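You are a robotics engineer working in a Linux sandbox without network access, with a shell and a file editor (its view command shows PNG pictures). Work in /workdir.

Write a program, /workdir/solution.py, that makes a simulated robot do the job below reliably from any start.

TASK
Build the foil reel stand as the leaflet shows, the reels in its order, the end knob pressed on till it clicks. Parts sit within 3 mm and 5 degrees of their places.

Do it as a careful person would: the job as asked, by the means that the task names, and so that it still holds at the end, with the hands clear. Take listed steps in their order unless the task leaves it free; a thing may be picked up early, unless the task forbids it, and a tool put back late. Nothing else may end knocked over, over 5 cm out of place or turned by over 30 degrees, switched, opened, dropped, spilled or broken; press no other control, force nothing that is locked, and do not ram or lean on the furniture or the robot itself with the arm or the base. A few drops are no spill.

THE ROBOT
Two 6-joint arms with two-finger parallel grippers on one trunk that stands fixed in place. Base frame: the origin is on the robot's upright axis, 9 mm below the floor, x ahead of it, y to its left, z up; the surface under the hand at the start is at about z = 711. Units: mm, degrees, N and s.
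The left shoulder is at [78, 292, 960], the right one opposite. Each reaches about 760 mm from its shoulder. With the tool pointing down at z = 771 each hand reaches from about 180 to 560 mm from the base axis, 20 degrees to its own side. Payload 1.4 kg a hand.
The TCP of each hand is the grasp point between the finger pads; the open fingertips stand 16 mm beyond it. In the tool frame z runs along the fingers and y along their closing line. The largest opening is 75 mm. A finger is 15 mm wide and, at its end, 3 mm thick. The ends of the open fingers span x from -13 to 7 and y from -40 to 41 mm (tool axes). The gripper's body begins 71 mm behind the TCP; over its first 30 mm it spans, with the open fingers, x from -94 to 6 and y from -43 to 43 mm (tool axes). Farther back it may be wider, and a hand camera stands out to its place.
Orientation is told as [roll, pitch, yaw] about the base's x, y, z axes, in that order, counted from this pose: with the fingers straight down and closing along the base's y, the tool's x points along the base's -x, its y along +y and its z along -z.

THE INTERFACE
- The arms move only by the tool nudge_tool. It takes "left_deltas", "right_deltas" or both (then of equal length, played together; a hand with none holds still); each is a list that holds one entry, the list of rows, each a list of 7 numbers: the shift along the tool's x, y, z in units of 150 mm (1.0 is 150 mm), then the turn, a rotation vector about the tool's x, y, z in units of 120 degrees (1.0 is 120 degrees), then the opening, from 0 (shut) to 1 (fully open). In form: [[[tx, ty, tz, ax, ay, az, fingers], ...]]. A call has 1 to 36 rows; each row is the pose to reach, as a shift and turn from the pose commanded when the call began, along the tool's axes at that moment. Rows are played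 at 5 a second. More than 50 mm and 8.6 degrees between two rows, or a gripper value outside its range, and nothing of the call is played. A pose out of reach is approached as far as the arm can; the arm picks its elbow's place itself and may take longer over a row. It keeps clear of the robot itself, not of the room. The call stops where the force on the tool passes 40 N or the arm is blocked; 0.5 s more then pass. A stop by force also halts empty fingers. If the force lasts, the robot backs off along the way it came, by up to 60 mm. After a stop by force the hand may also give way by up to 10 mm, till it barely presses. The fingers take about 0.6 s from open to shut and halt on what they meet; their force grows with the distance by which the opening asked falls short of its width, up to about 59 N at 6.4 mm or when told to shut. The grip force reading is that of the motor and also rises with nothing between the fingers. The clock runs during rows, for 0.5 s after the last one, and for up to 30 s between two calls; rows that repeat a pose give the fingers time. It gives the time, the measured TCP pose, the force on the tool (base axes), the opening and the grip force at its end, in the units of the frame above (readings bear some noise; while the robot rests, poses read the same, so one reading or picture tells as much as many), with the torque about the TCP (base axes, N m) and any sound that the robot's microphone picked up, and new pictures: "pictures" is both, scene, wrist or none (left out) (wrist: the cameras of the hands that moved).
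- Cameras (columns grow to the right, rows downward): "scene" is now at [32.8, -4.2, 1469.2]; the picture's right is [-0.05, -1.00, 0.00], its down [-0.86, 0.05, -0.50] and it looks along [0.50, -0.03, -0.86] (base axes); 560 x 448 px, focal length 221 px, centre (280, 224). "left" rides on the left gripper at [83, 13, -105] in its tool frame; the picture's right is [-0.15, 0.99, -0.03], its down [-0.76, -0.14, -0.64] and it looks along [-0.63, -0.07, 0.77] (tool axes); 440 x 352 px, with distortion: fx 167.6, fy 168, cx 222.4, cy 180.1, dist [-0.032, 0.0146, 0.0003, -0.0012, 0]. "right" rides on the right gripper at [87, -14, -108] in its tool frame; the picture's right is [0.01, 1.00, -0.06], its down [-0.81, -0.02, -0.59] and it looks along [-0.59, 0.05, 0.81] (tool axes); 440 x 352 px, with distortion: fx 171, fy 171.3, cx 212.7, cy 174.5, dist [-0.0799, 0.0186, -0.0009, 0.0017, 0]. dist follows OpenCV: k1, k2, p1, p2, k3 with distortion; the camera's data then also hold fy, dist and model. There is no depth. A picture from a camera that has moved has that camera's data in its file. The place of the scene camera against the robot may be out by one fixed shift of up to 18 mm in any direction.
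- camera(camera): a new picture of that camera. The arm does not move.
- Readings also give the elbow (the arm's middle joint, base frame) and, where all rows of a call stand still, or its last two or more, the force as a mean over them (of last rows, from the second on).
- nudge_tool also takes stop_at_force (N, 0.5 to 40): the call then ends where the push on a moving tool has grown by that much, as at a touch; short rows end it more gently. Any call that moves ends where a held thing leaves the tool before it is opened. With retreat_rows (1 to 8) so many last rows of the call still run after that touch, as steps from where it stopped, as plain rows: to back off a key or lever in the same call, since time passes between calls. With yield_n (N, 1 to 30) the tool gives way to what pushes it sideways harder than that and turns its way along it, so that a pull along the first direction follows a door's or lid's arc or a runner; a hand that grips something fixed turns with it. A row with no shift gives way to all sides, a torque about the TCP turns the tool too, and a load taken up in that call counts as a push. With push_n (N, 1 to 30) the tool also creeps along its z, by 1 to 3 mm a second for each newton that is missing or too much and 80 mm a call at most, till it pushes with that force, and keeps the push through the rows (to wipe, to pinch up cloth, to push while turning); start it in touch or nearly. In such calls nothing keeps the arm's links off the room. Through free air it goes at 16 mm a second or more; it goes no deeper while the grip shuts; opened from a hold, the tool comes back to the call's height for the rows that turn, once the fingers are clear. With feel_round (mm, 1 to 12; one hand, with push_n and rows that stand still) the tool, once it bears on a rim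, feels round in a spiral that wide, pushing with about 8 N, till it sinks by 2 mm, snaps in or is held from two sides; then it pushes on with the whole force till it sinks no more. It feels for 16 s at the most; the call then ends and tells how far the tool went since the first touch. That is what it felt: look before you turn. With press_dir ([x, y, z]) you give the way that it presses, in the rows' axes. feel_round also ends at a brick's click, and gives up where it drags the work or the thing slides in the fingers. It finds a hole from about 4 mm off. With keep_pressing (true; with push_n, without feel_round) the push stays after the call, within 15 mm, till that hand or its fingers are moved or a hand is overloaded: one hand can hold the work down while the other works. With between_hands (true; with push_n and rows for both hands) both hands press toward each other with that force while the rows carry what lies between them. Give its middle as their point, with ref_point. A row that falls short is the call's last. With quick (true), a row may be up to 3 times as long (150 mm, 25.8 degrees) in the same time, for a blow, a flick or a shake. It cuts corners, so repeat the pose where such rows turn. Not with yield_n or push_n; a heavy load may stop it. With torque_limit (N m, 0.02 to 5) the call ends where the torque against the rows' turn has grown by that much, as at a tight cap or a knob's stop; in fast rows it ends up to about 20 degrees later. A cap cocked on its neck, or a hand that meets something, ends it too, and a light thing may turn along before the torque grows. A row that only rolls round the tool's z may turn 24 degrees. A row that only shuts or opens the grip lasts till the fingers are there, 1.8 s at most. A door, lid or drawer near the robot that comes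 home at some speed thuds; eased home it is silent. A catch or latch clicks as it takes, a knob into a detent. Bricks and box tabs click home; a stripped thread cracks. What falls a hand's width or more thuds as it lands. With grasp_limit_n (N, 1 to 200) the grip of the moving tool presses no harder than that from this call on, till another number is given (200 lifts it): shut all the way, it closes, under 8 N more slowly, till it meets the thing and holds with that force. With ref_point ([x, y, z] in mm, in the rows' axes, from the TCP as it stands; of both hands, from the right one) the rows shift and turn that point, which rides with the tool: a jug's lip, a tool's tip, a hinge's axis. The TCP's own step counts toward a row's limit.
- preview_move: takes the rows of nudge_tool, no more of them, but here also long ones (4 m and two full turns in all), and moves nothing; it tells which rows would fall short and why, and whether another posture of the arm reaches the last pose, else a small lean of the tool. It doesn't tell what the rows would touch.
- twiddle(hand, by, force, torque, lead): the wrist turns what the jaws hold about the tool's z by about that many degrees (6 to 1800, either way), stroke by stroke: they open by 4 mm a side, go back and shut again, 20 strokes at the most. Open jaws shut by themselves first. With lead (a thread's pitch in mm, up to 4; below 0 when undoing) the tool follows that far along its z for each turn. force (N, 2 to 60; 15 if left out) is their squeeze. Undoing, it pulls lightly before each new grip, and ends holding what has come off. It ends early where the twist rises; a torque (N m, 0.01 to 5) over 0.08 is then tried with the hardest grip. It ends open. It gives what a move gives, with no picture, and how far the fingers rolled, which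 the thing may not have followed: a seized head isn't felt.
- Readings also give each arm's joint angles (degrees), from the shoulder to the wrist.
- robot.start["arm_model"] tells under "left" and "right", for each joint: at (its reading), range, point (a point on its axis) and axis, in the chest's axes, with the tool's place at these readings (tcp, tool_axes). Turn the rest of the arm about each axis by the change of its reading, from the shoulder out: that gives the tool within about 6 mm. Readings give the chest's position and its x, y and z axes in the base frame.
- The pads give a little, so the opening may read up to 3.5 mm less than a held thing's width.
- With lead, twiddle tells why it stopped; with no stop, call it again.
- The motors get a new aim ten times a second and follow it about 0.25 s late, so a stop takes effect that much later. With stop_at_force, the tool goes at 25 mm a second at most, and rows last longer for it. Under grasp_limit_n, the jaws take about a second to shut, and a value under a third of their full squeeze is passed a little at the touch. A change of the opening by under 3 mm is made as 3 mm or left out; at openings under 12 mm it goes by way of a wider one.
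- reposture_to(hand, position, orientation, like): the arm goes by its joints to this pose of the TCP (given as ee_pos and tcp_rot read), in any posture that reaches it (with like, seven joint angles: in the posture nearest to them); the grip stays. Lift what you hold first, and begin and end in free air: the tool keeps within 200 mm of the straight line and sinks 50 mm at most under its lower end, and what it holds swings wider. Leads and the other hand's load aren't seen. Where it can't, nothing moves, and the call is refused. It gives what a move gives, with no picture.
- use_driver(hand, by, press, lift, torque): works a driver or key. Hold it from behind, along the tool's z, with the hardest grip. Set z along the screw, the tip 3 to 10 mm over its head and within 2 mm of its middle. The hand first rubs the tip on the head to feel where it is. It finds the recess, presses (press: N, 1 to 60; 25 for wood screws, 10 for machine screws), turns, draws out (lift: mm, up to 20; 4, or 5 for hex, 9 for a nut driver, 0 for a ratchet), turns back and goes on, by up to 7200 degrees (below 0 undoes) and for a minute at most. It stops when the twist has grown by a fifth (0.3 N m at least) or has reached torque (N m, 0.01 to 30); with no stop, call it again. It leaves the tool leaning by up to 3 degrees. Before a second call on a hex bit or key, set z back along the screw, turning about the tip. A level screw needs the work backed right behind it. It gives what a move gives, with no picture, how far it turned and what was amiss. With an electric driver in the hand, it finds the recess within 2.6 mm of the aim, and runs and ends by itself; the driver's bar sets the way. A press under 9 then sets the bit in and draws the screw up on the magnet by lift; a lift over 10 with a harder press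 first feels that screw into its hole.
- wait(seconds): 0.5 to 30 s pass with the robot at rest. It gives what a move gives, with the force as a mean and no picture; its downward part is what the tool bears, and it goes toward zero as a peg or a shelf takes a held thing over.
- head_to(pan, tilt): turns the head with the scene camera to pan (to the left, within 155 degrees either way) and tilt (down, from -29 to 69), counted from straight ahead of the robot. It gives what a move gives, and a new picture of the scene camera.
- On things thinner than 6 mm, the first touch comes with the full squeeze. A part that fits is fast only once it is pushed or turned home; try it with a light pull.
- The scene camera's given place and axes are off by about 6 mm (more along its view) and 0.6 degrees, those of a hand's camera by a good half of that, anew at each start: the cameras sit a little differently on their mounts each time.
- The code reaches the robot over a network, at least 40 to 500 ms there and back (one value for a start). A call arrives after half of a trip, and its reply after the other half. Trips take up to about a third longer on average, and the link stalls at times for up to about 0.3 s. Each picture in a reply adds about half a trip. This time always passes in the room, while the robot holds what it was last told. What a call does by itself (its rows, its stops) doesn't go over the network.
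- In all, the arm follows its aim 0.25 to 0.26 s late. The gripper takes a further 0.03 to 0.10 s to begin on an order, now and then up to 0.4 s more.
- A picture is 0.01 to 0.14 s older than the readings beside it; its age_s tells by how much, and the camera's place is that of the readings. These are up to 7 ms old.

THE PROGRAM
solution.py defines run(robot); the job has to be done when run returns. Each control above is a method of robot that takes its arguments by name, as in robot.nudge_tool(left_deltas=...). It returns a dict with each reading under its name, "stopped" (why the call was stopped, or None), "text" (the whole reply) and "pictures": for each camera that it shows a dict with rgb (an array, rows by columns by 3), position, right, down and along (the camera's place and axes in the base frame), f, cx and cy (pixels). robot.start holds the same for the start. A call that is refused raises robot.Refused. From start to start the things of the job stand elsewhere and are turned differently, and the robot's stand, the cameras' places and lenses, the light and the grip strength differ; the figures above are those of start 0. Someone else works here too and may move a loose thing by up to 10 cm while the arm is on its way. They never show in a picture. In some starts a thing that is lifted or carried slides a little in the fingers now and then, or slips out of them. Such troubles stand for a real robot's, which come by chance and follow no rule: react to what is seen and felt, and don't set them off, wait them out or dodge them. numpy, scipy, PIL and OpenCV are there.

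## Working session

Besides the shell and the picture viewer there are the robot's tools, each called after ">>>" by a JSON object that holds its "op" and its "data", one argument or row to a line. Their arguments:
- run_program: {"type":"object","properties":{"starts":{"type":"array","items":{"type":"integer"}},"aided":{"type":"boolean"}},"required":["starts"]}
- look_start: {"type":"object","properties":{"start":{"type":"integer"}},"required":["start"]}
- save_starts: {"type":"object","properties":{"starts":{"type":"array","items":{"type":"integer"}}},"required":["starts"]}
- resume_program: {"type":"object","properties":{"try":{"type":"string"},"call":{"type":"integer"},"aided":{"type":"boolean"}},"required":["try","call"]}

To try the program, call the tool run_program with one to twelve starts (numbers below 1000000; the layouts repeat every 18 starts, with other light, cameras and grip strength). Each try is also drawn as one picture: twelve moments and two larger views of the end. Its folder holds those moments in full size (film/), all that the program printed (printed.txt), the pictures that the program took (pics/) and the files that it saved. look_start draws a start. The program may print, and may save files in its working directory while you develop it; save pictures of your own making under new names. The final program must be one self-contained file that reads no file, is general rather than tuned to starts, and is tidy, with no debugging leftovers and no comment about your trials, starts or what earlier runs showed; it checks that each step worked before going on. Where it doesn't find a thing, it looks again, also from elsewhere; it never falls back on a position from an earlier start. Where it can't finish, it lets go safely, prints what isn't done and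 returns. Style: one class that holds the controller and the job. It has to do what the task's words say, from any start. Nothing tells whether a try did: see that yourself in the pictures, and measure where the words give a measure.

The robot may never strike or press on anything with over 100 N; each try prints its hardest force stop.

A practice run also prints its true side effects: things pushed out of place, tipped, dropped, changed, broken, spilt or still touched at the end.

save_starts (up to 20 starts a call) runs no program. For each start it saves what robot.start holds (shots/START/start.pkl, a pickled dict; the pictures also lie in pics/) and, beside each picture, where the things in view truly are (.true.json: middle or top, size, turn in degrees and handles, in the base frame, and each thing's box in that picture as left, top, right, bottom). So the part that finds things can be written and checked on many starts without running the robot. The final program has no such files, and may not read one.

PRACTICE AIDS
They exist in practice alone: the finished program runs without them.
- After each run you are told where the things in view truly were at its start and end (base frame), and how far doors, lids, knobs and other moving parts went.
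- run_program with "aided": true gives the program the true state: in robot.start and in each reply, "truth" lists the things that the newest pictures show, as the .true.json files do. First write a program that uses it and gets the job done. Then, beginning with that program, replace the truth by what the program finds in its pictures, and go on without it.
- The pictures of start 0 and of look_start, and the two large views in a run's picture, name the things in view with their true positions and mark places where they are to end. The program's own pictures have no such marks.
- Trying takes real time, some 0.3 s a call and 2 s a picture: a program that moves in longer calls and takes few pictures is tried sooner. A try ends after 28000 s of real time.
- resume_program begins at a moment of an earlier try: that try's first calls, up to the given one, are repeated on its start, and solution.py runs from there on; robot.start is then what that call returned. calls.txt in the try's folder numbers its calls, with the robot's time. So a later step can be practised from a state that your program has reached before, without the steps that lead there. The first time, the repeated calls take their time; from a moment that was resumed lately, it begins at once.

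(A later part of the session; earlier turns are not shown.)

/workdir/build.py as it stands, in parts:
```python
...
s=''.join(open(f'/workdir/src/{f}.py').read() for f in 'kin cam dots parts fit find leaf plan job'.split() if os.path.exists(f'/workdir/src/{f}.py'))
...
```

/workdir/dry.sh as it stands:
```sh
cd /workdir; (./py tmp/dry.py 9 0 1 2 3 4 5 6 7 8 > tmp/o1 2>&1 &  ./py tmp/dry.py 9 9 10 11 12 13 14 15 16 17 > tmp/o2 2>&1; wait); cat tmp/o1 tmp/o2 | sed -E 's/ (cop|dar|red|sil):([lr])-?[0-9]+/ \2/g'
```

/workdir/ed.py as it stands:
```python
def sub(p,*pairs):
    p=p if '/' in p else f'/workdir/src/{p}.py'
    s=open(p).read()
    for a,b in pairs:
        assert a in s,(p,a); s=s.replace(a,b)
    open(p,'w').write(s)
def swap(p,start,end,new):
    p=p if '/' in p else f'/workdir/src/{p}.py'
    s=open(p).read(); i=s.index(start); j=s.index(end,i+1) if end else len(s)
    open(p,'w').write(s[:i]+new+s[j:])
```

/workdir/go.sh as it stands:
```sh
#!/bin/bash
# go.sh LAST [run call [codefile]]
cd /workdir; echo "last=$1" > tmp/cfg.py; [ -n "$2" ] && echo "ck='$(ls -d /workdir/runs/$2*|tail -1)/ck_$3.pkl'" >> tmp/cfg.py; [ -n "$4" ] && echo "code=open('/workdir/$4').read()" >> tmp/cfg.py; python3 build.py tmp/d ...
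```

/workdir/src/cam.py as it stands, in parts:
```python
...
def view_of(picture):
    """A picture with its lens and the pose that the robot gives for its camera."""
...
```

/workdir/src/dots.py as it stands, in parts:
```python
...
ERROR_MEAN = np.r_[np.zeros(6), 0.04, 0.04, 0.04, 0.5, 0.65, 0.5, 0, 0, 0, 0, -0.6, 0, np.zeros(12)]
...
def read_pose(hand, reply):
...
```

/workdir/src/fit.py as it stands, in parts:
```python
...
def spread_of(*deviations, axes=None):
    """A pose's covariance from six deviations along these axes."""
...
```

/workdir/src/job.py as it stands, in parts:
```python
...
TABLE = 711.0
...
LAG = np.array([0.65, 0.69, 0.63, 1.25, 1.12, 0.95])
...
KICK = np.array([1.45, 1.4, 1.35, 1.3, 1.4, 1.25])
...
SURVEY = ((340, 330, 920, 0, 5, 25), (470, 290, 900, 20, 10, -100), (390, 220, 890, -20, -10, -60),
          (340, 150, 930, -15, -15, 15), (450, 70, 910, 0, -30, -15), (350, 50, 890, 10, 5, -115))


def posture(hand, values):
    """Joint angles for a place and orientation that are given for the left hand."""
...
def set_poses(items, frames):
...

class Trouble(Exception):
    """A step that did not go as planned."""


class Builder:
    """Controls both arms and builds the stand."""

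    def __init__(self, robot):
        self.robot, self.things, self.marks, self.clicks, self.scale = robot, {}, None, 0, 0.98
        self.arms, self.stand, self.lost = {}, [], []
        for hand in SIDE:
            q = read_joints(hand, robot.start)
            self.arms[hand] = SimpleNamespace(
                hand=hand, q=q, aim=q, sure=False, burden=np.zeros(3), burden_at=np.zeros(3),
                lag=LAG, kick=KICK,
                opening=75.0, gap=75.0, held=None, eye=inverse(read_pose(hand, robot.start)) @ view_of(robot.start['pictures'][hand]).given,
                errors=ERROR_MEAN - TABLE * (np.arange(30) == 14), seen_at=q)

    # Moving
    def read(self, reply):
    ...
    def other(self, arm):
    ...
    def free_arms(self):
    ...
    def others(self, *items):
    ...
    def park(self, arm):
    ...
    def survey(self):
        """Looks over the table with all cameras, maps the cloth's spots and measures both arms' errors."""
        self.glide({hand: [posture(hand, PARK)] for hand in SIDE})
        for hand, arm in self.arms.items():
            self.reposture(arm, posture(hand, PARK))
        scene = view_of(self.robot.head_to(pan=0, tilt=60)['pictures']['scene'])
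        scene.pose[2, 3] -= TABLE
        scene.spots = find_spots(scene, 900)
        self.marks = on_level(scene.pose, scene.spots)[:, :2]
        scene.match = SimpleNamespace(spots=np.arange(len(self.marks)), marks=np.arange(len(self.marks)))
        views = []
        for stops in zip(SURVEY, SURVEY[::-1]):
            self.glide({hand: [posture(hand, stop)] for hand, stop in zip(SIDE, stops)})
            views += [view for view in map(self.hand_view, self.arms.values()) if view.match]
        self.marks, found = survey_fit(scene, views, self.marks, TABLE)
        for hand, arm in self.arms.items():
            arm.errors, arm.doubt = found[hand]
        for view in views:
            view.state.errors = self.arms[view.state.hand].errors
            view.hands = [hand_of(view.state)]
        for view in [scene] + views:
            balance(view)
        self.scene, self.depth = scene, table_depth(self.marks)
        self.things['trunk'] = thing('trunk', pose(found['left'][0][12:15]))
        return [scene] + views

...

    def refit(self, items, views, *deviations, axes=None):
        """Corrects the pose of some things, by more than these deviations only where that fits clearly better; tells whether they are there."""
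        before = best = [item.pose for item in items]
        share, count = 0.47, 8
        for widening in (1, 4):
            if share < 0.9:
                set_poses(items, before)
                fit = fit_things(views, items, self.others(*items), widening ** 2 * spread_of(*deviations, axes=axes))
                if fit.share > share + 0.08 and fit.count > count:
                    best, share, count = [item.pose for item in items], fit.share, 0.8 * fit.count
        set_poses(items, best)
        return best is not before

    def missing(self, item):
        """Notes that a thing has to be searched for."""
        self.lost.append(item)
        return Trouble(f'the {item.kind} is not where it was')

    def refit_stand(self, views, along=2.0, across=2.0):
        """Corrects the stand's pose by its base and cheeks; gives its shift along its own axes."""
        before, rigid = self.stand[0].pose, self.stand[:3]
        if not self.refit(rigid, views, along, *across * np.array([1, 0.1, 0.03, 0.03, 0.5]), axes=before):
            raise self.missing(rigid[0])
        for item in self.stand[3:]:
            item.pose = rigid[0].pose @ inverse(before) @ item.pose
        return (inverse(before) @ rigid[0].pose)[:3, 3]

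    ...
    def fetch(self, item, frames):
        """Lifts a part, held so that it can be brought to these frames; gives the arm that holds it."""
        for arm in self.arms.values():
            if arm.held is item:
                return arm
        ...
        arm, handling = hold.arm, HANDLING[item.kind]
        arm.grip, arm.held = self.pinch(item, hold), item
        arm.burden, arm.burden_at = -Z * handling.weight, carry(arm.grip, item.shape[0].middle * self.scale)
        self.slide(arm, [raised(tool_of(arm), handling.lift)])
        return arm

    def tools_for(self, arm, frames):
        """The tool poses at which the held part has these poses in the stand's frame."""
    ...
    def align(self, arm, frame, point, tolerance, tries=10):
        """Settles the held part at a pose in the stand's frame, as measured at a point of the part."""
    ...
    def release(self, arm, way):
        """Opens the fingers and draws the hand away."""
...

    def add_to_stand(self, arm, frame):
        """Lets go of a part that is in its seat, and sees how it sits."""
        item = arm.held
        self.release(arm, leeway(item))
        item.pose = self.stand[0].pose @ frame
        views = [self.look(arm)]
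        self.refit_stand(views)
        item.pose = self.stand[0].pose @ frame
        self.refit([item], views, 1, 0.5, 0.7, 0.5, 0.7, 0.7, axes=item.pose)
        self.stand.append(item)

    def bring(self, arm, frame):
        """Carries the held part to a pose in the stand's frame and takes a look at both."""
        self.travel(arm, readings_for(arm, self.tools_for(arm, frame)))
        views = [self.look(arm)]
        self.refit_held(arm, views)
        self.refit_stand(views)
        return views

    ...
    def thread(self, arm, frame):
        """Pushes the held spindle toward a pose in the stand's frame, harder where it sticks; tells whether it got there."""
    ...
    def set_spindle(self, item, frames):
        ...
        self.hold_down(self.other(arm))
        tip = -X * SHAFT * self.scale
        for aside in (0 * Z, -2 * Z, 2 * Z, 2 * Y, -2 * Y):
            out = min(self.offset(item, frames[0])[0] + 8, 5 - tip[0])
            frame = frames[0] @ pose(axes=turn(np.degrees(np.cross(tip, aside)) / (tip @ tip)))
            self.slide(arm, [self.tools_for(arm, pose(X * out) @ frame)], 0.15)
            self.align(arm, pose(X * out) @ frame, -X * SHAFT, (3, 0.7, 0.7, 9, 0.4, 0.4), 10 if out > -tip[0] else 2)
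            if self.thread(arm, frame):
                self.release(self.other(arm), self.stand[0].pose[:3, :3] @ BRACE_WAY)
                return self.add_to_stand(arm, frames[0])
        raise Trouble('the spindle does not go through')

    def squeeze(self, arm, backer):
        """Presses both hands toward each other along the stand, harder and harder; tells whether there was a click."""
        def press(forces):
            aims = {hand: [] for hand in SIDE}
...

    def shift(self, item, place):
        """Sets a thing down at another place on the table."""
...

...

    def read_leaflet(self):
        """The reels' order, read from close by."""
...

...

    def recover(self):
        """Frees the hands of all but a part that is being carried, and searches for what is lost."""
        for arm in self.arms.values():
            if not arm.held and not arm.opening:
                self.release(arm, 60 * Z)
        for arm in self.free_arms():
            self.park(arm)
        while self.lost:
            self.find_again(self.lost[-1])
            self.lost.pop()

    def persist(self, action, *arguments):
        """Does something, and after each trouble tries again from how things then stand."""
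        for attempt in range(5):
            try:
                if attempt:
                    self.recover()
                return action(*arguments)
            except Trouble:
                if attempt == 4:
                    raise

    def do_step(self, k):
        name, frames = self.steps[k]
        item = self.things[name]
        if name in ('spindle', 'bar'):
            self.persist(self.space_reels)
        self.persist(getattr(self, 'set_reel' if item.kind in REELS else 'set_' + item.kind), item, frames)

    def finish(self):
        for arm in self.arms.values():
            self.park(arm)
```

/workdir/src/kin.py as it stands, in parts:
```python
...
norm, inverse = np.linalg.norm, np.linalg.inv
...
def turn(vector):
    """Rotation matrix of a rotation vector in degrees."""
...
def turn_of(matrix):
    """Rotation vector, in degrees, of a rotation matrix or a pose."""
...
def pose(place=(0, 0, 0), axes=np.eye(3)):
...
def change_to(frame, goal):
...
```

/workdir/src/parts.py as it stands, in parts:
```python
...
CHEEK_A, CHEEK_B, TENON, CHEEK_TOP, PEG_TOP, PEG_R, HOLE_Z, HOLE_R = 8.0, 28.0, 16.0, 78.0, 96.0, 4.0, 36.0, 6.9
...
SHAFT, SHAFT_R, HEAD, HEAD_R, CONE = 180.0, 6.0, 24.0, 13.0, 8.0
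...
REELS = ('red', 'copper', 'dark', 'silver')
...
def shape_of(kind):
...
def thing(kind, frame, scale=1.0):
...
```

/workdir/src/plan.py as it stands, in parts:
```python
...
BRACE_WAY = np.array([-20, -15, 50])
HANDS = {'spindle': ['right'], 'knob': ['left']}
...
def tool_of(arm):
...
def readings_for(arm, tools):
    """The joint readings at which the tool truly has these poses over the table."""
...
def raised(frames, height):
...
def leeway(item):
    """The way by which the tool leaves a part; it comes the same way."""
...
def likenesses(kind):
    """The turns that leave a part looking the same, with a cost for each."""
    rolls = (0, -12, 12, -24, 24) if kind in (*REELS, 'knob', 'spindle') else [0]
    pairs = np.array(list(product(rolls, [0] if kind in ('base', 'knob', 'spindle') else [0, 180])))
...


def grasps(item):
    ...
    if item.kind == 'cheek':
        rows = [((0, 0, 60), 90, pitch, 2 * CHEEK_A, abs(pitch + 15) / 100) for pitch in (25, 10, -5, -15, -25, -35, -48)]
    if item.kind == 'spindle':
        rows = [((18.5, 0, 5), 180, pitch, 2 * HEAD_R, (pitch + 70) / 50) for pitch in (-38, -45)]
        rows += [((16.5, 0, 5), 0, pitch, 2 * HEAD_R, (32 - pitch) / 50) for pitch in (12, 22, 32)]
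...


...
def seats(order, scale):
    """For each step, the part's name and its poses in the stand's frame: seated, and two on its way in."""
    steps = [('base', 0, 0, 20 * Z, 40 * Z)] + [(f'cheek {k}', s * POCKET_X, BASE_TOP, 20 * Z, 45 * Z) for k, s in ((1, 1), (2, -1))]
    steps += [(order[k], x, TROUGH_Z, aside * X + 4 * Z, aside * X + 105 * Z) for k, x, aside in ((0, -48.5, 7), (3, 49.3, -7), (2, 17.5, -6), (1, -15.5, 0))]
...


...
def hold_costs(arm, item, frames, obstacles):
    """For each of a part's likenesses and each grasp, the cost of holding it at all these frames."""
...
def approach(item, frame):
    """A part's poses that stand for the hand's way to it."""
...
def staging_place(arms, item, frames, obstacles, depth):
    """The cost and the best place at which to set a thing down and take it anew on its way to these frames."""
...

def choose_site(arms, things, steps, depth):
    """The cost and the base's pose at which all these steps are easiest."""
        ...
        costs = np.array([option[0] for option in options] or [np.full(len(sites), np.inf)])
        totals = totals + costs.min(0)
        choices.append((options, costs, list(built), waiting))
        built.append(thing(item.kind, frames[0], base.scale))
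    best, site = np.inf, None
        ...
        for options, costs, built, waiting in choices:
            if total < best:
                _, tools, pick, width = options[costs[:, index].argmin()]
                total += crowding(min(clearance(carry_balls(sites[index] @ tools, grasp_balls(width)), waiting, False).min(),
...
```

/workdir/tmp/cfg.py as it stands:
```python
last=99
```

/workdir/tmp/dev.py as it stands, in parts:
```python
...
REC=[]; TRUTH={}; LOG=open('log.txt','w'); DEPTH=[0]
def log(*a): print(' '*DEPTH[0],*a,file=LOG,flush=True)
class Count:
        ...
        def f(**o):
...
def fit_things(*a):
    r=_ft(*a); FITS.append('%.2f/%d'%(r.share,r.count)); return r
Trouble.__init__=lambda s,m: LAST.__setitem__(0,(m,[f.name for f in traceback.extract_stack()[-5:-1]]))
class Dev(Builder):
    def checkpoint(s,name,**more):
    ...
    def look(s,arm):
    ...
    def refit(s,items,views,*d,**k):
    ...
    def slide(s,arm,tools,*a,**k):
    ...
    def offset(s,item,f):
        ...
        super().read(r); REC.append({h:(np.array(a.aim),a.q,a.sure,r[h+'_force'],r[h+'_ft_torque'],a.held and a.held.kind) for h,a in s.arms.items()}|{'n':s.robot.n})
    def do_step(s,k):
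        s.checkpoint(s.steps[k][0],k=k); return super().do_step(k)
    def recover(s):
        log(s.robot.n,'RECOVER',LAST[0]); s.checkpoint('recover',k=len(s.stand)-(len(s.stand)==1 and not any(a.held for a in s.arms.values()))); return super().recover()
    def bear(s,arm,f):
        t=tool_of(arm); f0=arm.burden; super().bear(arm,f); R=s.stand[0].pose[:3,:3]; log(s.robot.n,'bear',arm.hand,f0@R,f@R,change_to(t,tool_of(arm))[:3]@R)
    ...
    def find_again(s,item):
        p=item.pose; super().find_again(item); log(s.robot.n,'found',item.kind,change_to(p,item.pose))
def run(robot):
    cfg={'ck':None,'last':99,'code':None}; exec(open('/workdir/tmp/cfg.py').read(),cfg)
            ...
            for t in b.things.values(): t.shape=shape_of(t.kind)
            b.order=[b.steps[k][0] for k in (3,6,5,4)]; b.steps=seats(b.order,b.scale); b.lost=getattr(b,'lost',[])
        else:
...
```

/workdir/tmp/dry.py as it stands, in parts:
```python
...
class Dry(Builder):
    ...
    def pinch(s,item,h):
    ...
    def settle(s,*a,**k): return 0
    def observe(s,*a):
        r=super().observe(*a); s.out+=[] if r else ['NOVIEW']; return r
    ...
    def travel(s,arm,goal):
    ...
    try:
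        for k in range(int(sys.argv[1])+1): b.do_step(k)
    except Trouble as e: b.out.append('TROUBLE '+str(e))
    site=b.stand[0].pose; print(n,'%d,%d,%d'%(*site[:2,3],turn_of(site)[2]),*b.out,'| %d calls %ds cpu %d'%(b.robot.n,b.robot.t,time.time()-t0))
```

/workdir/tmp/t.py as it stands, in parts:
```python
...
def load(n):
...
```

```bash
cd /workdir && cat > tmp/e.py <<'E'
from ed import *
sub('plan',("""        rows = [((0, 0, 60), 90, pitch, 2 * CHEEK_A, abs(pitch + 15) / 100) for pitch in (25, 10, -5, -15, -25, -35, -48)]
""","""        rows = [((0, 0, 60), 90, pitch, 2 * CHEEK_A, abs(pitch + 15) / 100) for pitch in (25, 10, -5, -15, -25, -35, -48)]
        rows += [((0, -11, 65), 90, pitch, 2 * CHEEK_A, (30 - pitch) / 100) for pitch in (-28, -35, -42, -50)]
"""),("    rolls = (0, -12, 12, -24, 24) if kind","    rolls = (0, -12, 12, -24, 24, -36, 36) if kind"))
E
./py tmp/e.py; cat > tmp/s23.py <<'E'
from lib import *
b=Builder.__new__(Builder); vars(b).update(pickle.load(open('runs/035_start23/ck_26.pkl','rb')))
for t in b.things.values(): t.shape=shape_of(t.kind)
src=open('src/plan.py').read(); src=src[src.index('def choose_site'):].replace("        totals = totals + costs.min(0)\n","        totals = totals + costs.min(0)\n        print(name,len(options),np.isfinite(totals).sum(),totals.min())\n").replace("        if total < best:\n            best, site","        if totals[index]<best: print(sites[index][:2,3],turn_of(sites[index])[2],totals[index],total)\n        if total < best:\n            best, site")
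exec(src)
for n,h in (('cheek 1','left'),('cheek 2','left'),('spindle','right')):
    it=b.things[n]; print(n,hold_costs(b.arms[h],it,approach(it,it.pose),b.others()).min(0))
print(choose_site(b.arms,b.things,b.steps[1:],b.depth)[0])
E
./py tmp/s23.py | head -40; bash dry.sh
```

```text
cheek 1 [ inf  inf  inf  inf  inf 0.63  inf 1.92 0.6  0.39  inf]
cheek 2 [ inf  inf  inf  inf 2.51 0.18  inf 1.   0.37 0.38  inf]
spindle [ inf  inf 0.37 0.41 0.34]
cheek 1 8 54 2.8357822384396454
cheek 2 10 53 3.638151153323814
copper 30 31 5.33581468833724
dark 24 31 7.492708888143058
red 107 31 7.989630907050716
silver 70 31 9.829136796992527
spindle 21 12 13.344554753038137
knob 18 12 15.035042186562936
bar 272 12 15.219076716533973
[520. -60.] -100.0 15.219076716533973 inf
[540. -60.] -100.0 16.09958010792395 16.524016634943795
[520. -80.] -100.0 16.36926138763154 17.382152159136897
[520. -80.] -109.99999999999999 16.41308123234531 16.7646638338836
16.524016634943795
0 500,-60,-100 bas:r-30 che:l-42 che:l-35 l r r l spi:r32 brace1.8 kno:l-38 spi:r-38 r r r l bar:r-42 | 161 calls 397s cpu 9
1 374,-297,-96 che:r-42 che:r-35 r r r r spi:r12 brace1.8 kno:l-38 spi:r12 r r r r bar:r0 | 144 calls 339s cpu 9
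2 500,0,-89 bas:r-30 bas:r-25e che:l-42 che:l-25 l r r l spi:r22 brace1.7 kno:l-38 spi:r-38 r r l l bar:l-42 | 166 calls 388s cpu 11
3 460,140,-89 bas:l15 che:l-15 che:l-15 l l l l spi:r-38 brace1.8 kno:l-38 spi:r-38 l l l l bar:l-42 | 156 calls 367s cpu 10
4 440,-120,-100 bas:r-15 che:l-42 che:l-35 l r r r spi:r32 brace1.8 kno:l-38 spi:r22 r r r r bar:r-15 | 156 calls 368s cpu 10
5 540,-60,-100 bas:r-30 che:l-42 che:l-42 l r r l spi:r22 brace1.7 kno:l-38 spi:r-38 r r r l(3) bar:r-30 | 157 calls 385s cpu 8
6 520,-60,-109 bas:r-30 che:l-42 che:l-35 l r r l spi:r-38(3) brace1.7 kno:l-38 spi:r-38 r r r l bar:r-42 | 158 calls 377s cpu 7
7 480,140,-70 bas:l-30 bas:l0 che:l-25 che:l-15 l l l l spi:r12 brace1.7 kno:l-38 spi:r22(4) l l l l bar:r-30 bar:l-42 | 171 calls 404s cpu 18
8 500,-80,-100 bar:r-15 bas:r-15 che:l-42 che:l-35 l r r l spi:r32 brace1.7 kno:l-38 spi:r-38 r r r l bar:r-30 | 167 calls 412s cpu 15
9 480,20,-89 bas:l-30 che:l-35 che:l-25 l r l l spi:r22 brace1.8 kno:l-38 spi:r-38 r r l l bar:r-42 | 159 calls 385s cpu 12
10 540,60,-89 bas:r-40e bas:r-30 bas:r-25e(3) che:l-35 che:l-25 l l l l spi:r22(3) brace1.6 kno:l-38 spi:r-38(3) r(4) l l l bar:r-15 bar:l-42 | 182 calls 434s cpu 21
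11 460,140,-70 bas:l0 che:l-25 che:l-15 l l l l spi:r12 brace1.9 kno:l-38 spi:r22 l l l l bar:l-42 | 155 calls 352s cpu 10
12 420,-280,-100 bas:r0 che:r-42 che:r-35 r r r r spi:r12 brace1.8 kno:l-45 spi:r12 r r r r bar:r-15 | 153 calls 355s cpu 9
13 520,-40,-100 bas:r-30 bas:r-40e che:l-42 che:l-35 l r r l spi:r22 brace1.7 kno:l-38 spi:r-38 r r r l bar:r-42 | 166 calls 397s cpu 11
14 440,-60,-100 bas:r-15 che:l-35 che:l-25 l r r l spi:r32 brace1.7 kno:l-38 spi:r-38 r r r l bar:r-15 | 157 calls 374s cpu 9
15 480,-60,-100 bas:r-15 bas:r-15 che:l-42 che:l-35 l r r l spi:r32 brace1.7 kno:l-38 spi:r-38 r r r l bar:r-30 | 167 calls 416s cpu 14
16 480,-100,-109 bas:r-15 che:l-42 che:l-35 l r r l spi:r32 brace1.8 kno:l-38 spi:r-38 r r r l bar:r-15 | 158 calls 380s cpu 10
17 420,-40,-89 bas:r-15 che:l-35 che:l-15 l r r l spi:r22 brace1.7 kno:l-38 spi:r22 r r r l bar:r-15 | 158 calls 379s cpu 9
```

```bash
cd /workdir && ./lg 26 400 | sed -n '/CK 73/,/CK 186/p' | cut -c1-110
```

```text
 == CK 73 cheek 2 t 167.8
 75 fit cheek 0.98/64 [0.8 0.1 0.2 0 0 0.3]
 76 settle [0.2 0.2 1 -0.1 -0.2 -0.1] 0 ->1.0
 77 fingers left 0 14.6 55.5 [1.1 -0.1 0.8]
 80 fit cheek 0.67/111 0.70/103 [-2.5 -0.2 -1.3 0 -0.3 0 ]
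 80 fit base 0.83/279 0.85/277 [-0.4 0.1 0 -0.1 0 0.2]
 81 slide [3.7 1.5 11.6 1 -0.4 -0.7]
 91 settle [-0.8 3.9 -11.6 0.6 0.9 0.7] 10 ->10.2
 92 slide [2.5 13.4 27 4.6 0.6 0.3]
 92 offset cheek [4.7 13.8 17.4 4.6 0.6 0.3]
 95 fit cheek 0.60/113 0.44/87 [0.3 0.5 -1.4 -0.3 0.6 0.4]
 95 fit base 0.82/328 0.83/328 [0.3 0.2 0.1 0 0 -0.2]
 96 slide [1.1 3.3 12.9 1.1 -0.3 0.4]
 106 settle [-3.1 1.6 -12.9 0.4 1.1 -0.4] 10 ->10.1
 107 slide [-2.5 -1.4 28.2 0.9 1.2 0.2]
 107 offset cheek [-0.8 3.5 18.3 0.9 1.2 0.2]
 110 fit cheek 0.63/114 0.65/111 [0.9 0 0 0 0.1 0.1]
 110 fit base 0.81/272 0.82/272 [0 0.3 0.1 -0.1 0 0 ]
 111 slide [1.6 1.7 11.1 1 0.1 -0.1]
 121 settle [-1.4 1.8 -11.1 0.1 1 0.1] 10 ->7.9
 122 slide [-0.1 10.1 26.3 3.8 1.9 0.3]
 122 offset cheek [0.9 9.6 16.7 3.8 1.9 0.3]
 125 fit cheek 0.59/117 0.51/91 [0.1 0 -1.7 0 1.5 -0.1]
 125 fit base 0.85/339 0.84/339 [-0.1 0.4 0.1 0 0 -0.2]
 126 slide [2 2.7 14.4 1.1 -0.5 -0.4]
 136 settle [-2.3 2.4 -14.4 0.7 1 0.4] 10 ->11.2
 137 slide [-0.7 -1.3 27.9 0.9 0.9 0 ]
 137 offset cheek [1.2 3.6 17.9 0.9 0.9 0 ]
 138 RECOVER ('a cheek does not go into its pocket', ['do_step', 'do_step', 'persist', 'set_cheek'])
 == CK 138 recover t 268.9
 140 fit cheek 0.64/118 0.66/114 [2.1 -0.1 2.4 0.1 0.5 0 ]
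 140 fit base 0.85/274 0.85/274 [-0.1 0 0 -0.1 0 0 ]
 141 slide [1.7 2.2 8.6 0.7 0.2 -0.2]
 151 settle [-1.9 2.1 -8.6 0 0.7 0.2] 10 ->6.7
 152 slide [-0.3 10 24.4 3.9 0.9 0.6]
 152 offset cheek [1.6 9.8 14.8 3.9 0.9 0.6]
 155 fit cheek 0.59/119 0.78/121 [7.3 -0.1 4.6 0.3 3.3 0.6]
 155 fit base 0.82/303 0.82/303 [0 0.3 0 0 0 -0.1]
 162 settle [0.1 0.4 -2.5 0.4 0.3 -0.1] 6 ->1.2
 163 slide [-1.2 -3 16.5 0 1 -0.3]
 163 offset cheek [0.4 1.1 6.6 0 1 -0.3]
 166 fit cheek 0.83/121 0.96/119 [3.8 -0.4 7 0.4 -1.4 -0.1]
 166 fit base 0.90/238 0.89/238 [0.1 0 -0.1 0 0 0.1]
 168 settle [0.6 -0.9 -1 -0.1 0.1 0 ] 1 ->1.1
 169 slide [0 3.4 7.1 1.7 0.8 0.5]
 169 offset cheek [1.8 1.5 -2.7 1.7 0.8 0.5]
 172 fit cheek 0.98/121 [0.4 0 -0.1 -0.2 0.4 -0.2]
 172 fit base 0.86/250 0.86/250 [0.1 0.3 0.1 0 0 0 ]
 173 slide [-1.4 0.5 -3.5 -0.1 0.2 0.1]
 179 settle [-0.8 -1.3 3.5 -0.2 -0.1 -0.1] 6 ->1.7
 180 slide [-1.6 -1.6 3 -0.6 0.8 -0.1]
 180 offset cheek [0.3 1.6 -6.9 -0.6 0.8 -0.1]
 183 offset cheek [1 1.7 0.7 0.4 -0.3 0.1]
 184 fingers left 29.6 29.8 0.0 [-0.1 -0.3 0.4]
 186 fit base 0.85/172 0.85/172 [-0.3 0.1 0.3 0 0 -0.2]
 186 fit cheek 0.98/55 [0 0 0.1 -0.2 -0.1 1.2]
 == CK 186 copper t 343.5
```

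```bash
cd /workdir && sed -n 268,280p src/job.py; cat src/cam.py; sed -n 1,182p src/dots.py | grep -n "^def \|^[A-Z_]* =" ; cat ed.py build.py
```

```text
        return view

    def survey(self):
        """Looks over the table with all cameras, maps the cloth's spots and measures both arms' errors."""
        self.glide({hand: [posture(hand, PARK)] for hand in SIDE})
        for hand, arm in self.arms.items():
            self.reposture(arm, posture(hand, PARK))
        scene = view_of(self.robot.head_to(pan=0, tilt=60)['pictures']['scene'])
        scene.pose[2, 3] -= TABLE
        scene.spots = find_spots(scene, 900)
        self.marks = on_level(scene.pose, scene.spots)[:, :2]
        scene.match = SimpleNamespace(spots=np.arange(len(self.marks)), marks=np.arange(len(self.marks)))
        views = []

# Cameras. A camera's frame has x to the picture's right, y down and z along its view.
def view_of(picture):
    """A picture with its lens and the pose that the robot gives for its camera."""
    u, _, vt = np.linalg.svd(np.array([picture['right'], picture['down'], picture['along']], float).T)
    dist = picture.get('dist')
    view = SimpleNamespace(
        rgb=np.asarray(picture['rgb'], np.float32), given=pose(picture['position'], u @ vt),
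        focal=np.array([picture['f'], picture.get('fy', picture['f'])]), centre=np.array([picture['cx'], picture['cy']]) - 0.5,
        dist=np.zeros(5) if dist is None else np.asarray(dist, float), state=None, hands=[])
    view.pose = view.given.copy()
    view.size = np.array(view.rgb.shape[1::-1])
    corners = rays(view, np.array([[0, 0], [1, 0], [0, 1], [1, 1]]) * view.size)
    view.widest = 1.05 * (corners[:, :2] ** 2).sum(1).max()
    return view


def rays(view, pixels):
    """Directions, in the camera's frame and with z = 1, of these pixels."""
    matrix = np.array([[view.focal[0], 0, view.centre[0]], [0, view.focal[1], view.centre[1]], [0, 0, 1]])
    flat = cv2.undistortPointsIter(np.asarray(pixels, float).reshape(-1, 1, 2), matrix, view.dist, None, None, (1, 20, 0))
    return np.c_[flat.reshape(-1, 2), np.ones(len(flat))]


def pixels_of(view, local):
    """Pixels of points given in the camera's frame; far outside the picture for those out of view."""
    depth = np.maximum(local[..., 2], 1e-3)
    x, y = local[..., 0] / depth, local[..., 1] / depth
    k1, k2, p1, p2, k3 = view.dist
    out = x * x + y * y > view.widest
    x, y = np.where(out, 0, x), np.where(out, 0, y)
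    r = x * x + y * y
    gain = 1 + r * (k1 + r * (k2 + r * k3))
    bent = np.stack([x * gain + 2 * p1 * x * y + p2 * (r + 2 * x * x), y * gain + p1 * (r + 2 * y * y) + 2 * p2 * x * y], -1)
    return np.where(out[..., None], -1000.0, bent * view.focal + view.centre)


def project(view, points):
    return pixels_of(view, carry(inverse(view.pose), points))


def pixel_grid(view, step):
    return np.stack(np.meshgrid(np.arange(0, view.size[0], step), np.arange(0, view.size[1], step)), -1) + (step - 1) / 2


def in_picture(view, pixels, margin=0.0):
    return ((pixels >= margin) & (pixels <= view.size - 1 - margin)).all(-1)


def on_level(camera, directions, height=0.0):
    """Where rays given in a camera's frame meet the level plane at this height."""
    d = directions @ camera[:3, :3].T
    return camera[:3, 3] + d * ((height - camera[2, 3]) / np.minimum(d[..., 2:], -1e-3))


def sample(image, pixels):
    pixels = np.asarray(pixels, np.float32)
    grid = pixels if pixels.ndim == 3 else pixels.reshape(1, -1, 2)
    values = cv2.remap(image, grid[..., 0], grid[..., 1], cv2.INTER_LINEAR, borderMode=cv2.BORDER_REPLICATE)
    return values.reshape(pixels.shape[:-1] + image.shape[2:])


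def from_above(view, low, high, step, height=0.0):
    """The picture laid out on a level plane: colours, where they are seen, and the points."""
    x, y = np.meshgrid(np.arange(low[0], high[0], step), np.arange(low[1], high[1], step), indexing='ij')
    points = np.stack([x, y, np.full(x.shape, height)], -1)
    pixels = project(view, points)
    return sample(view.rgb, pixels), in_picture(view, pixels, 1), points


def blur(image, sigma):
    return cv2.GaussianBlur(image, (0, 0), sigma)

3:def find_spots(view, reach):
33:def spot_errors(view, camera, spots, marks):
46:def fit_camera(view, camera, spots, marks, guess, tolerance, rounds=2):
58:def match_spots(view, marks, search):
90:ERROR_MEAN = np.r_[np.zeros(6), 0.04, 0.04, 0.04, 0.5, 0.65, 0.5, 0, 0, 0, 0, -0.6, 0, np.zeros(12)]
91:ERROR_SPREAD = np.r_[1.5, 0.5, 0.7, 2.2, 2.2, 2.5, 0.01, 0.02, 0.05, 0.12, 0.2, 0.01,
93:VIEW_SPREAD = np.array([0.25, 0.25, 0.25, 0.05, 0.05, 0.05])
96:def joint_load(hand, q):
104:def stretch(q):
109:def bend(arm, q, errors):
114:def mount(hand, errors):
120:def true_poses(arm, errors):
131:def survey_fit(scene, views, marks, table):
171:def read_joints(hand, reply):
180:def read_pose(hand, reply):
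def sub(p,*pairs):
    p=p if '/' in p else f'/workdir/src/{p}.py'
    s=open(p).read()
    for a,b in pairs:
        assert a in s,(p,a); s=s.replace(a,b)
    open(p,'w').write(s)
def swap(p,start,end,new):
    p=p if '/' in p else f'/workdir/src/{p}.py'
    s=open(p).read(); i=s.index(start); j=s.index(end,i+1) if end else len(s)
    open(p,'w').write(s[:i]+new+s[j:])
import sys,os
s=''.join(open(f'/workdir/src/{f}.py').read() for f in 'kin cam dots parts fit find leaf plan job'.split() if os.path.exists(f'/workdir/src/{f}.py'))
for f in sys.argv[1:]: s+='\n\n'+(open(f).read() if f.endswith('.py') else f)
open('/workdir/solution.py','w').write(s); compile(s,'solution.py','exec'); print(s.count('\n'),'lines')
```

```bash
cd /workdir && cat > tmp/e.py <<'E'
from ed import *
swap('job','class Trouble','class Builder','')
sub('job',('Trouble(','RuntimeError('),
("        self.arms, self.stand, self.lost = {}, [], []\n","        self.arms, self.stand, self.lost, self.steps, self.surveys, self.sited = {}, [], [], [], 0, False\n"),
("""                hand=hand, q=q, aim=q, sure=False, burden=np.zeros(3), burden_at=np.zeros(3),
                lag=LAG, kick=KICK,
                opening=75.0, gap=75.0, held=None, eye=inverse(read_pose(hand, robot.start)) @ view_of(robot.start['pictures'][hand]).given,
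                errors=ERROR_MEAN - TABLE * (np.arange(30) == 14), seen_at=q)
""","""                hand=hand, q=q, aim=q, seen_at=q, sure=False, burden=np.zeros(3), burden_at=np.zeros(3), lag=LAG, kick=KICK,
                opening=75.0, gap=75.0, held=None, eye=inverse(read_pose(hand, robot.start)) @ view_of(robot.start['pictures'][hand]).given)
"""),
("(350, 50, 890, 10, 5, -115))\n","(350, 50, 890, 10, 5, -115))\nSURVEY_SHIFTS = np.array([(0, 0, 0, 0, 0, 0), (20, -20, 15, 0, -8, 8), (-25, 30, 25, 0, 4, -8)])\n"),
('''measures both arms' errors."""
''','''measures both arms' errors; each time from elsewhere."""
        shift = SURVEY_SHIFTS[self.surveys % len(SURVEY_SHIFTS)]
        self.things, self.surveys = {}, self.surveys + 1
        for arm in self.arms.values():
            arm.errors = ERROR_MEAN - TABLE * (np.arange(30) == 14)
'''),
("head_to(pan=0, tilt=60)","head_to(pan=float(shift[5]), tilt=60)"),
("[posture(hand, stop)] for hand, stop","[posture(hand, stop + shift)] for hand, stop"),
("        arm.grip, arm.held = self.pinch(item, hold), item\n","        arm.grip, arm.held = self.pinch(item, hold), item\n        arm.origin = tool_of(arm) @ arm.grip\n"),
)
swap('job','    def refit(self','    def missing','''    def refit(self, items, views, *deviations, axes=None, drifts=()):
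        """Corrects the pose of some things and tells whether they are there.

        It goes beyond these deviations, or starts from these drifts, only where that fits clearly better.
        """
        before = best = [item.pose for item in items]
        share, count = 0.47, 6
        for widening, drift in [(1, 0 * Z), (4, 0 * Z), *product([2], drifts)]:
            if share < 0.9:
                set_poses(items, pose(drift) @ before)
                fit = fit_things(views, items, self.others(*items), widening ** 2 * spread_of(*deviations, axes=axes))
                if fit.share > share + 0.08 and fit.count > count:
                    best, share, count = [item.pose for item in items], fit.share, 0.7 * fit.count
        set_poses(items, best)
        return best is not before

''')
swap('job','    def refit_stand','    def observe','''    def refit_stand(self, views):
        """Corrects the stand's pose by its base and cheeks."""
        before, rigid = self.stand[0].pose, self.stand[:3]
        if not self.refit(rigid, views, 2, 2, 0.2, 0.06, 0.06, 1, axes=before):
            raise self.missing(rigid[0])
        for item in self.stand[3:]:
            item.pose = rigid[0].pose @ inverse(before) @ item.pose

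    def refit_held(self, arm, views):
        """Corrects how a part sits in the fingers, in which it may have slid down."""
        self.refit([arm.held], views, 1.5, 0.4, 2.0, 0.4, 1.5, 0.4, axes=tool_of(arm), drifts=np.outer((-8, -16, -24), Z))
        arm.grip = inverse(tool_of(arm)) @ arm.held.pose

''')
swap('job','    def add_to_stand','    def bring','''    def add_to_stand(self, arm, frame):
        """Lets go of a part that is in its seat and checks how it sits, if need be from the front too."""
        item = arm.held
        self.release(arm, leeway(item))
        views = [self.look(arm)]
        for sight in ((0.4, 1, -0.9), (-0.4, 1, -0.9), None):
            item.pose = self.stand[0].pose @ frame
            self.refit_stand(views[-1:])
            item.pose = self.stand[0].pose @ frame
            seen = self.refit([item], views, 1, 0.5, 0.7, 0.5, 0.7, 0.7, axes=item.pose, drifts=np.outer((7, 14), Z))
            if item.kind in HANDS or seen and (np.abs(self.offset(item, frame)) < (6, 4, 4, 5, 5, 6)).all():
                return self.stand.append(item)
            if sight:
                views += self.observe(self.free_arms(), item.pose[:3, 3], self.stand[0].pose[:3, :3] @ sight)
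        raise RuntimeError(f'the {item.kind} does not sit right') if seen else self.missing(item)

''')
swap('job','    def shift(self','    def read_leaflet','''    def set_down(self, arm, place):
        """Sets the held part down at a place outside the stand."""
        item = arm.held
        self.travel(arm, readings_for(arm, raised(place, 35) @ inverse(arm.grip)))
        self.refit_held(arm, [self.look(arm)])
        self.slide(arm, [raised(place, height) @ inverse(arm.grip) for height in (25, -4)], 0.15)
        self.release(arm, leeway(item))
        item.pose = place
        if not self.refit([item], [self.look(arm)], 3, 3, 0.2, 0, 0, 2):
            raise self.missing(item)

    def shift(self, item, place):
        """Moves a thing to another place on the table, with both hands free for it."""
        for arm in self.arms.values():
            if arm.held and arm.held is not item:
                self.set_down(arm, arm.origin)
        self.set_down(self.fetch(item, approach(item, place)), place)

    def set_base(self):
        """Brings the base, green edge to the robot, to where both arms can build on it; the top bar makes way."""
        base, bar = self.things['base'], self.things['bar']
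        for arm in self.arms.values():
            if arm.held:
                self.set_down(arm, arm.origin)
        cost, site = choose_site(self.arms, self.things, self.steps, self.depth)
        free_cost, free_site = choose_site(self.arms, {name: item for name, item in self.things.items() if item is not bar}, self.steps, self.depth)
        if free_cost + 2 < cost:
            reserved = [thing('base', free_site @ pose(X * x), self.scale) for x in (0, -170)]
            _, place = staging_place(self.free_arms(), bar, free_site @ self.steps[-1][1], self.others() + reserved, self.depth)
            if place is not None:
                self.shift(bar, place)
                site = free_site
        if site is None:
            raise RuntimeError('there is no place at which the arms can build the stand')
        if not np.allclose(site, base.pose):
            self.shift(base, site)
        self.sited = True

''')
sub('job',('''        """Moves a thing to another place on the table, with both hands free for it."""
        for arm in self.arms.values():
            if arm.held and arm.held is not item:
                self.set_down(arm, arm.origin)
''',''))
swap('job','    def recover',None,'''    def recover(self):
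        """Frees the hands of all but a part that is being carried, and searches for what is lost."""
        for arm in self.arms.values():
            if not arm.held and not arm.opening:
                self.release(arm, 60 * Z)
        for arm in self.free_arms():
            self.park(arm)
        while self.lost:
            self.find_again(self.lost[-1])
            if self.lost.pop().kind == 'base' and len(self.stand) == 1:
                self.sited = False

    def persist(self, action, *arguments):
        """Does something, after each trouble again from how things then stand; tells whether it got done."""
        for attempt in range(5):
            try:
                if attempt:
                    self.recover()
                action(*arguments)
                return True
            except (RuntimeError, ValueError, LookupError, self.robot.Refused) as trouble:
                print(f'Trouble: {trouble}')
        return False

    def set_part(self, item, frames):
        if not self.sited:
            self.set_base()
        getattr(self, 'set_reel' if item.kind in REELS else 'set_' + item.kind)(item, frames)

    def do_step(self, name, frames):
        spaced = name not in ('spindle', 'bar') or self.persist(self.space_reels)
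        return spaced and self.persist(self.set_part, self.things[name], frames)

    def withdraw(self):
        """Puts back what the hands still hold and takes them clear."""
        self.lost.clear()
        for arm in self.arms.values():
            if arm.held:
                self.set_down(arm, arm.origin)
        self.recover()

    def run(self):
        built = self.persist(self.prepare) and self.persist(self.set_base) and all(self.do_step(*step) for step in self.steps)
        clear = self.persist(self.withdraw)
        if not built:
            print('Not done. Not fitted:', ', '.join(name for name, _ in self.steps[len(self.stand) - 1:]) or 'all parts')
        if not clear:
            print("Not done: the hands couldn't be taken clear.")


def run(robot):
    Builder(robot).run()
''')
sub('job',("""        tip = -X * SHAFT * self.scale
        for aside in (0 * Z, -2 * Z, 2 * Z, 2 * Y, -2 * Y):
            out = min(self.offset(item, frames[0])[0] + 8, 5 - tip[0])
            frame = frames[0] @ pose(axes=turn(np.degrees(np.cross(tip, aside)) / (tip @ tip)))
            self.slide(arm, [self.tools_for(arm, pose(X * out) @ frame)], 0.15)
            self.align(arm, pose(X * out) @ frame, -X * SHAFT, (3, 0.7, 0.7, 9, 0.4, 0.4), 10 if out > -tip[0] else 2)
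            if self.thread(arm, frame):
                self.release(self.other(arm), self.stand[0].pose[:3, :3] @ BRACE_WAY)
                return self.add_to_stand(arm, frames[0])
""","""        tip = -X * SHAFT * self.scale
        try:
            for aside in (0 * Z, -2 * Z, 2 * Z, 2 * Y, -2 * Y):
                out = min(self.offset(item, frames[0])[0] + 8, 5 - tip[0])
                frame = frames[0] @ pose(axes=turn(np.degrees(np.cross(tip, aside)) / (tip @ tip)))
                self.slide(arm, [self.tools_for(arm, pose(X * out) @ frame)], 0.15)
                self.align(arm, pose(X * out) @ frame, -X * SHAFT, (3, 0.7, 0.7, 9, 0.4, 0.4), 10 if out > -tip[0] else 2)
                if self.thread(arm, frame):
                    self.release(self.other(arm), self.stand[0].pose[:3, :3] @ BRACE_WAY)
                    return self.add_to_stand(arm, frames[0])
        finally:
            if arm.held:
                self.slide(arm, [self.tools_for(arm, frames[-1])], 0.15)
"""))
sub('plan',("    steps = [('base', 0, 0, 20 * Z, 40 * Z)] + [(f'cheek","    steps = [(f'cheek"))
swap('tmp/dev.py','Trouble.__init__','class Dev','''_print=print
def print(*a,**k):
    if 'file' not in k: log('PRINT',*a,[(f.name,f.lineno) for f in traceback.extract_tb(sys.exc_info()[2])][-3:])
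    else: _print(*a,**k)
''')
swap('tmp/dev.py','    def do_step','    def bear','''    def do_step(s,name,frames):
        k=[n for n,_ in s.steps].index(name)+1
        if k<len(s.stand): return True
        s.checkpoint(name)
        if k>CFG['last']: raise StopAsyncIteration
        return super().do_step(name,frames)
    def prepare(s):
        if not s.steps: super().prepare(); log(s.order,round(s.scale,3)); s.checkpoint('base')
        if CFG['code']: c=CFG['code']; CFG['code']=None; exec(c,dict(globals(),b=s))
    def set_base(s):
        if not s.sited: super().set_base()
    def recover(s):
        log(s.robot.n,'recover'); s.checkpoint('recover'); return super().recover()
    def refit_held(s,arm,views):
        p=arm.held.pose; super().refit_held(arm,views); c=change_to(p,arm.held.pose)
        if norm(c)>3.5: log(s.robot.n,'SLID',arm.held.kind,c)
''')
swap('tmp/dev.py','def run(robot)',None,'''CFG={'ck':None,'last':99,'code':None}
def run(robot):
    exec(open('/workdir/tmp/cfg.py').read(),CFG)
    try:
        if CFG['ck']:
            b=Dev.__new__(Dev); vars(b).update(pickle.load(open(CFG['ck'],'rb'))); b.robot=Count(robot,b.calls); b.reply=robot.start
            for t in b.things.values(): t.shape=shape_of(t.kind)
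            b.steps=seats(b.order,b.scale)
            if b.lost: b.persist(b.recover)
        else: b=Dev(Count(robot,0))
        b.run()
    except StopAsyncIteration: pass
    except Exception:
        log('EXC',[(f.name,f.lineno) for f in traceback.extract_tb(sys.exc_info()[2])][-4:],repr(sys.exc_info()[1]))
    if robot.start.get('truth'): b.robot.camera(camera='scene')
    pickle.dump(REC,open('rec.pkl','wb')); pickle.dump(TRUTH,open('truth.pkl','wb'))
''')
sub('./sm',('RECOVER|EXC','PRINT|SLID|EXC'))
sub('tmp/dry.py',("b.order=[b.steps[k][0] for k in (3,6,5,4)]","b.order=[b.steps[k][0] for k in (2,5,4,3)]; b.sited=False; b.robot.Refused=KeyError"),
("""    try:
        for k in range(int(sys.argv[1])+1): b.do_step(k)
    except Trouble as e: b.out.append('TROUBLE '+str(e))
""","    b.prepare=lambda:0; b.run()\n"))
E
./py tmp/e.py; ./go.sh 99; ./py tmp/dry.py 9 5 8; cat tr.py
```

```text
1945 lines
5 540,-60,-100 bas:r-30 che:l-42 che:l-42 red:l-10 dar:r-40 cop:r-20 sil:l-20 spi:r22 brace1.7 kno:l-38 spi:r-38 dar:r-10 cop:r-20 sil:r-20 red:l-10(3) bar:r-30 | 158 calls 390s cpu 7
8 500,-80,-100 bar:r-15 bas:r-15 che:l-42 che:l-35 cop:l-10 dar:r-30 red:r-10 sil:l-20 spi:r32 brace1.7 kno:l-38 spi:r-38 dar:r-10 red:r-20 sil:r-20 cop:l-10 bar:r-30 | 168 calls 416s cpu 14
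from lib import *
# tr.py RUN [from to] [kinds]: my estimate minus truth, in the stand's frame; with no range: the end state
d=sorted(glob.glob('runs/*'+sys.argv[1]))[-1]; TR=pickle.load(open(d+'/truth.pkl','rb'))
NAME={'base':'reel stand base','cheek':'stand cheek','spindle':'steel spindle','bar':'top bar','knob':'blue end knob',**{r:r+' foil reel' for r in REELS}}
def mid(t):
    c=np.vstack([b.corners for b in t.shape]); return carry(placed(t),(c.min(0)+c.max(0))/2)
f=lambda v:','.join('%.0f'%x if abs(x)>9 else '%.1f'%x for x in v)
lo,hi=map(int,sys.argv[2:4]); kinds=sys.argv[4:]
for n in sorted(TR):
    if not(lo<=n<=hi and os.path.exists(f'{d}/v{n}.pkl')): continue
    v,T=pickle.load(open(f'{d}/v{n}.pkl','rb')); R=T['base'].pose[:3,:3]; tb=[t for t in TR[n] if t['name']==NAME['base']]
    if tb: off=np.array(tb[0]['centre'])-mid(T['base'])
    elif 'off' not in globals(): continue
    out=[]
    for k,t in T.items():
        if t.kind in kinds or ('reel' in kinds and t.kind in REELS):
            c=[u for u in TR[n] if u['name']==NAME[t.kind]]
            if c:
                u=min(c,key=lambda u:norm(u['centre']-off-mid(t))); e=mid(t)+off-u['centre']
                if norm(e)<40: out.append('%s %s t%d'%(k,f(e@R),u['tilt']))
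    print(n,v.state.hand[0],v.state.held and v.state.held.kind,'|',' | '.join(out))
```

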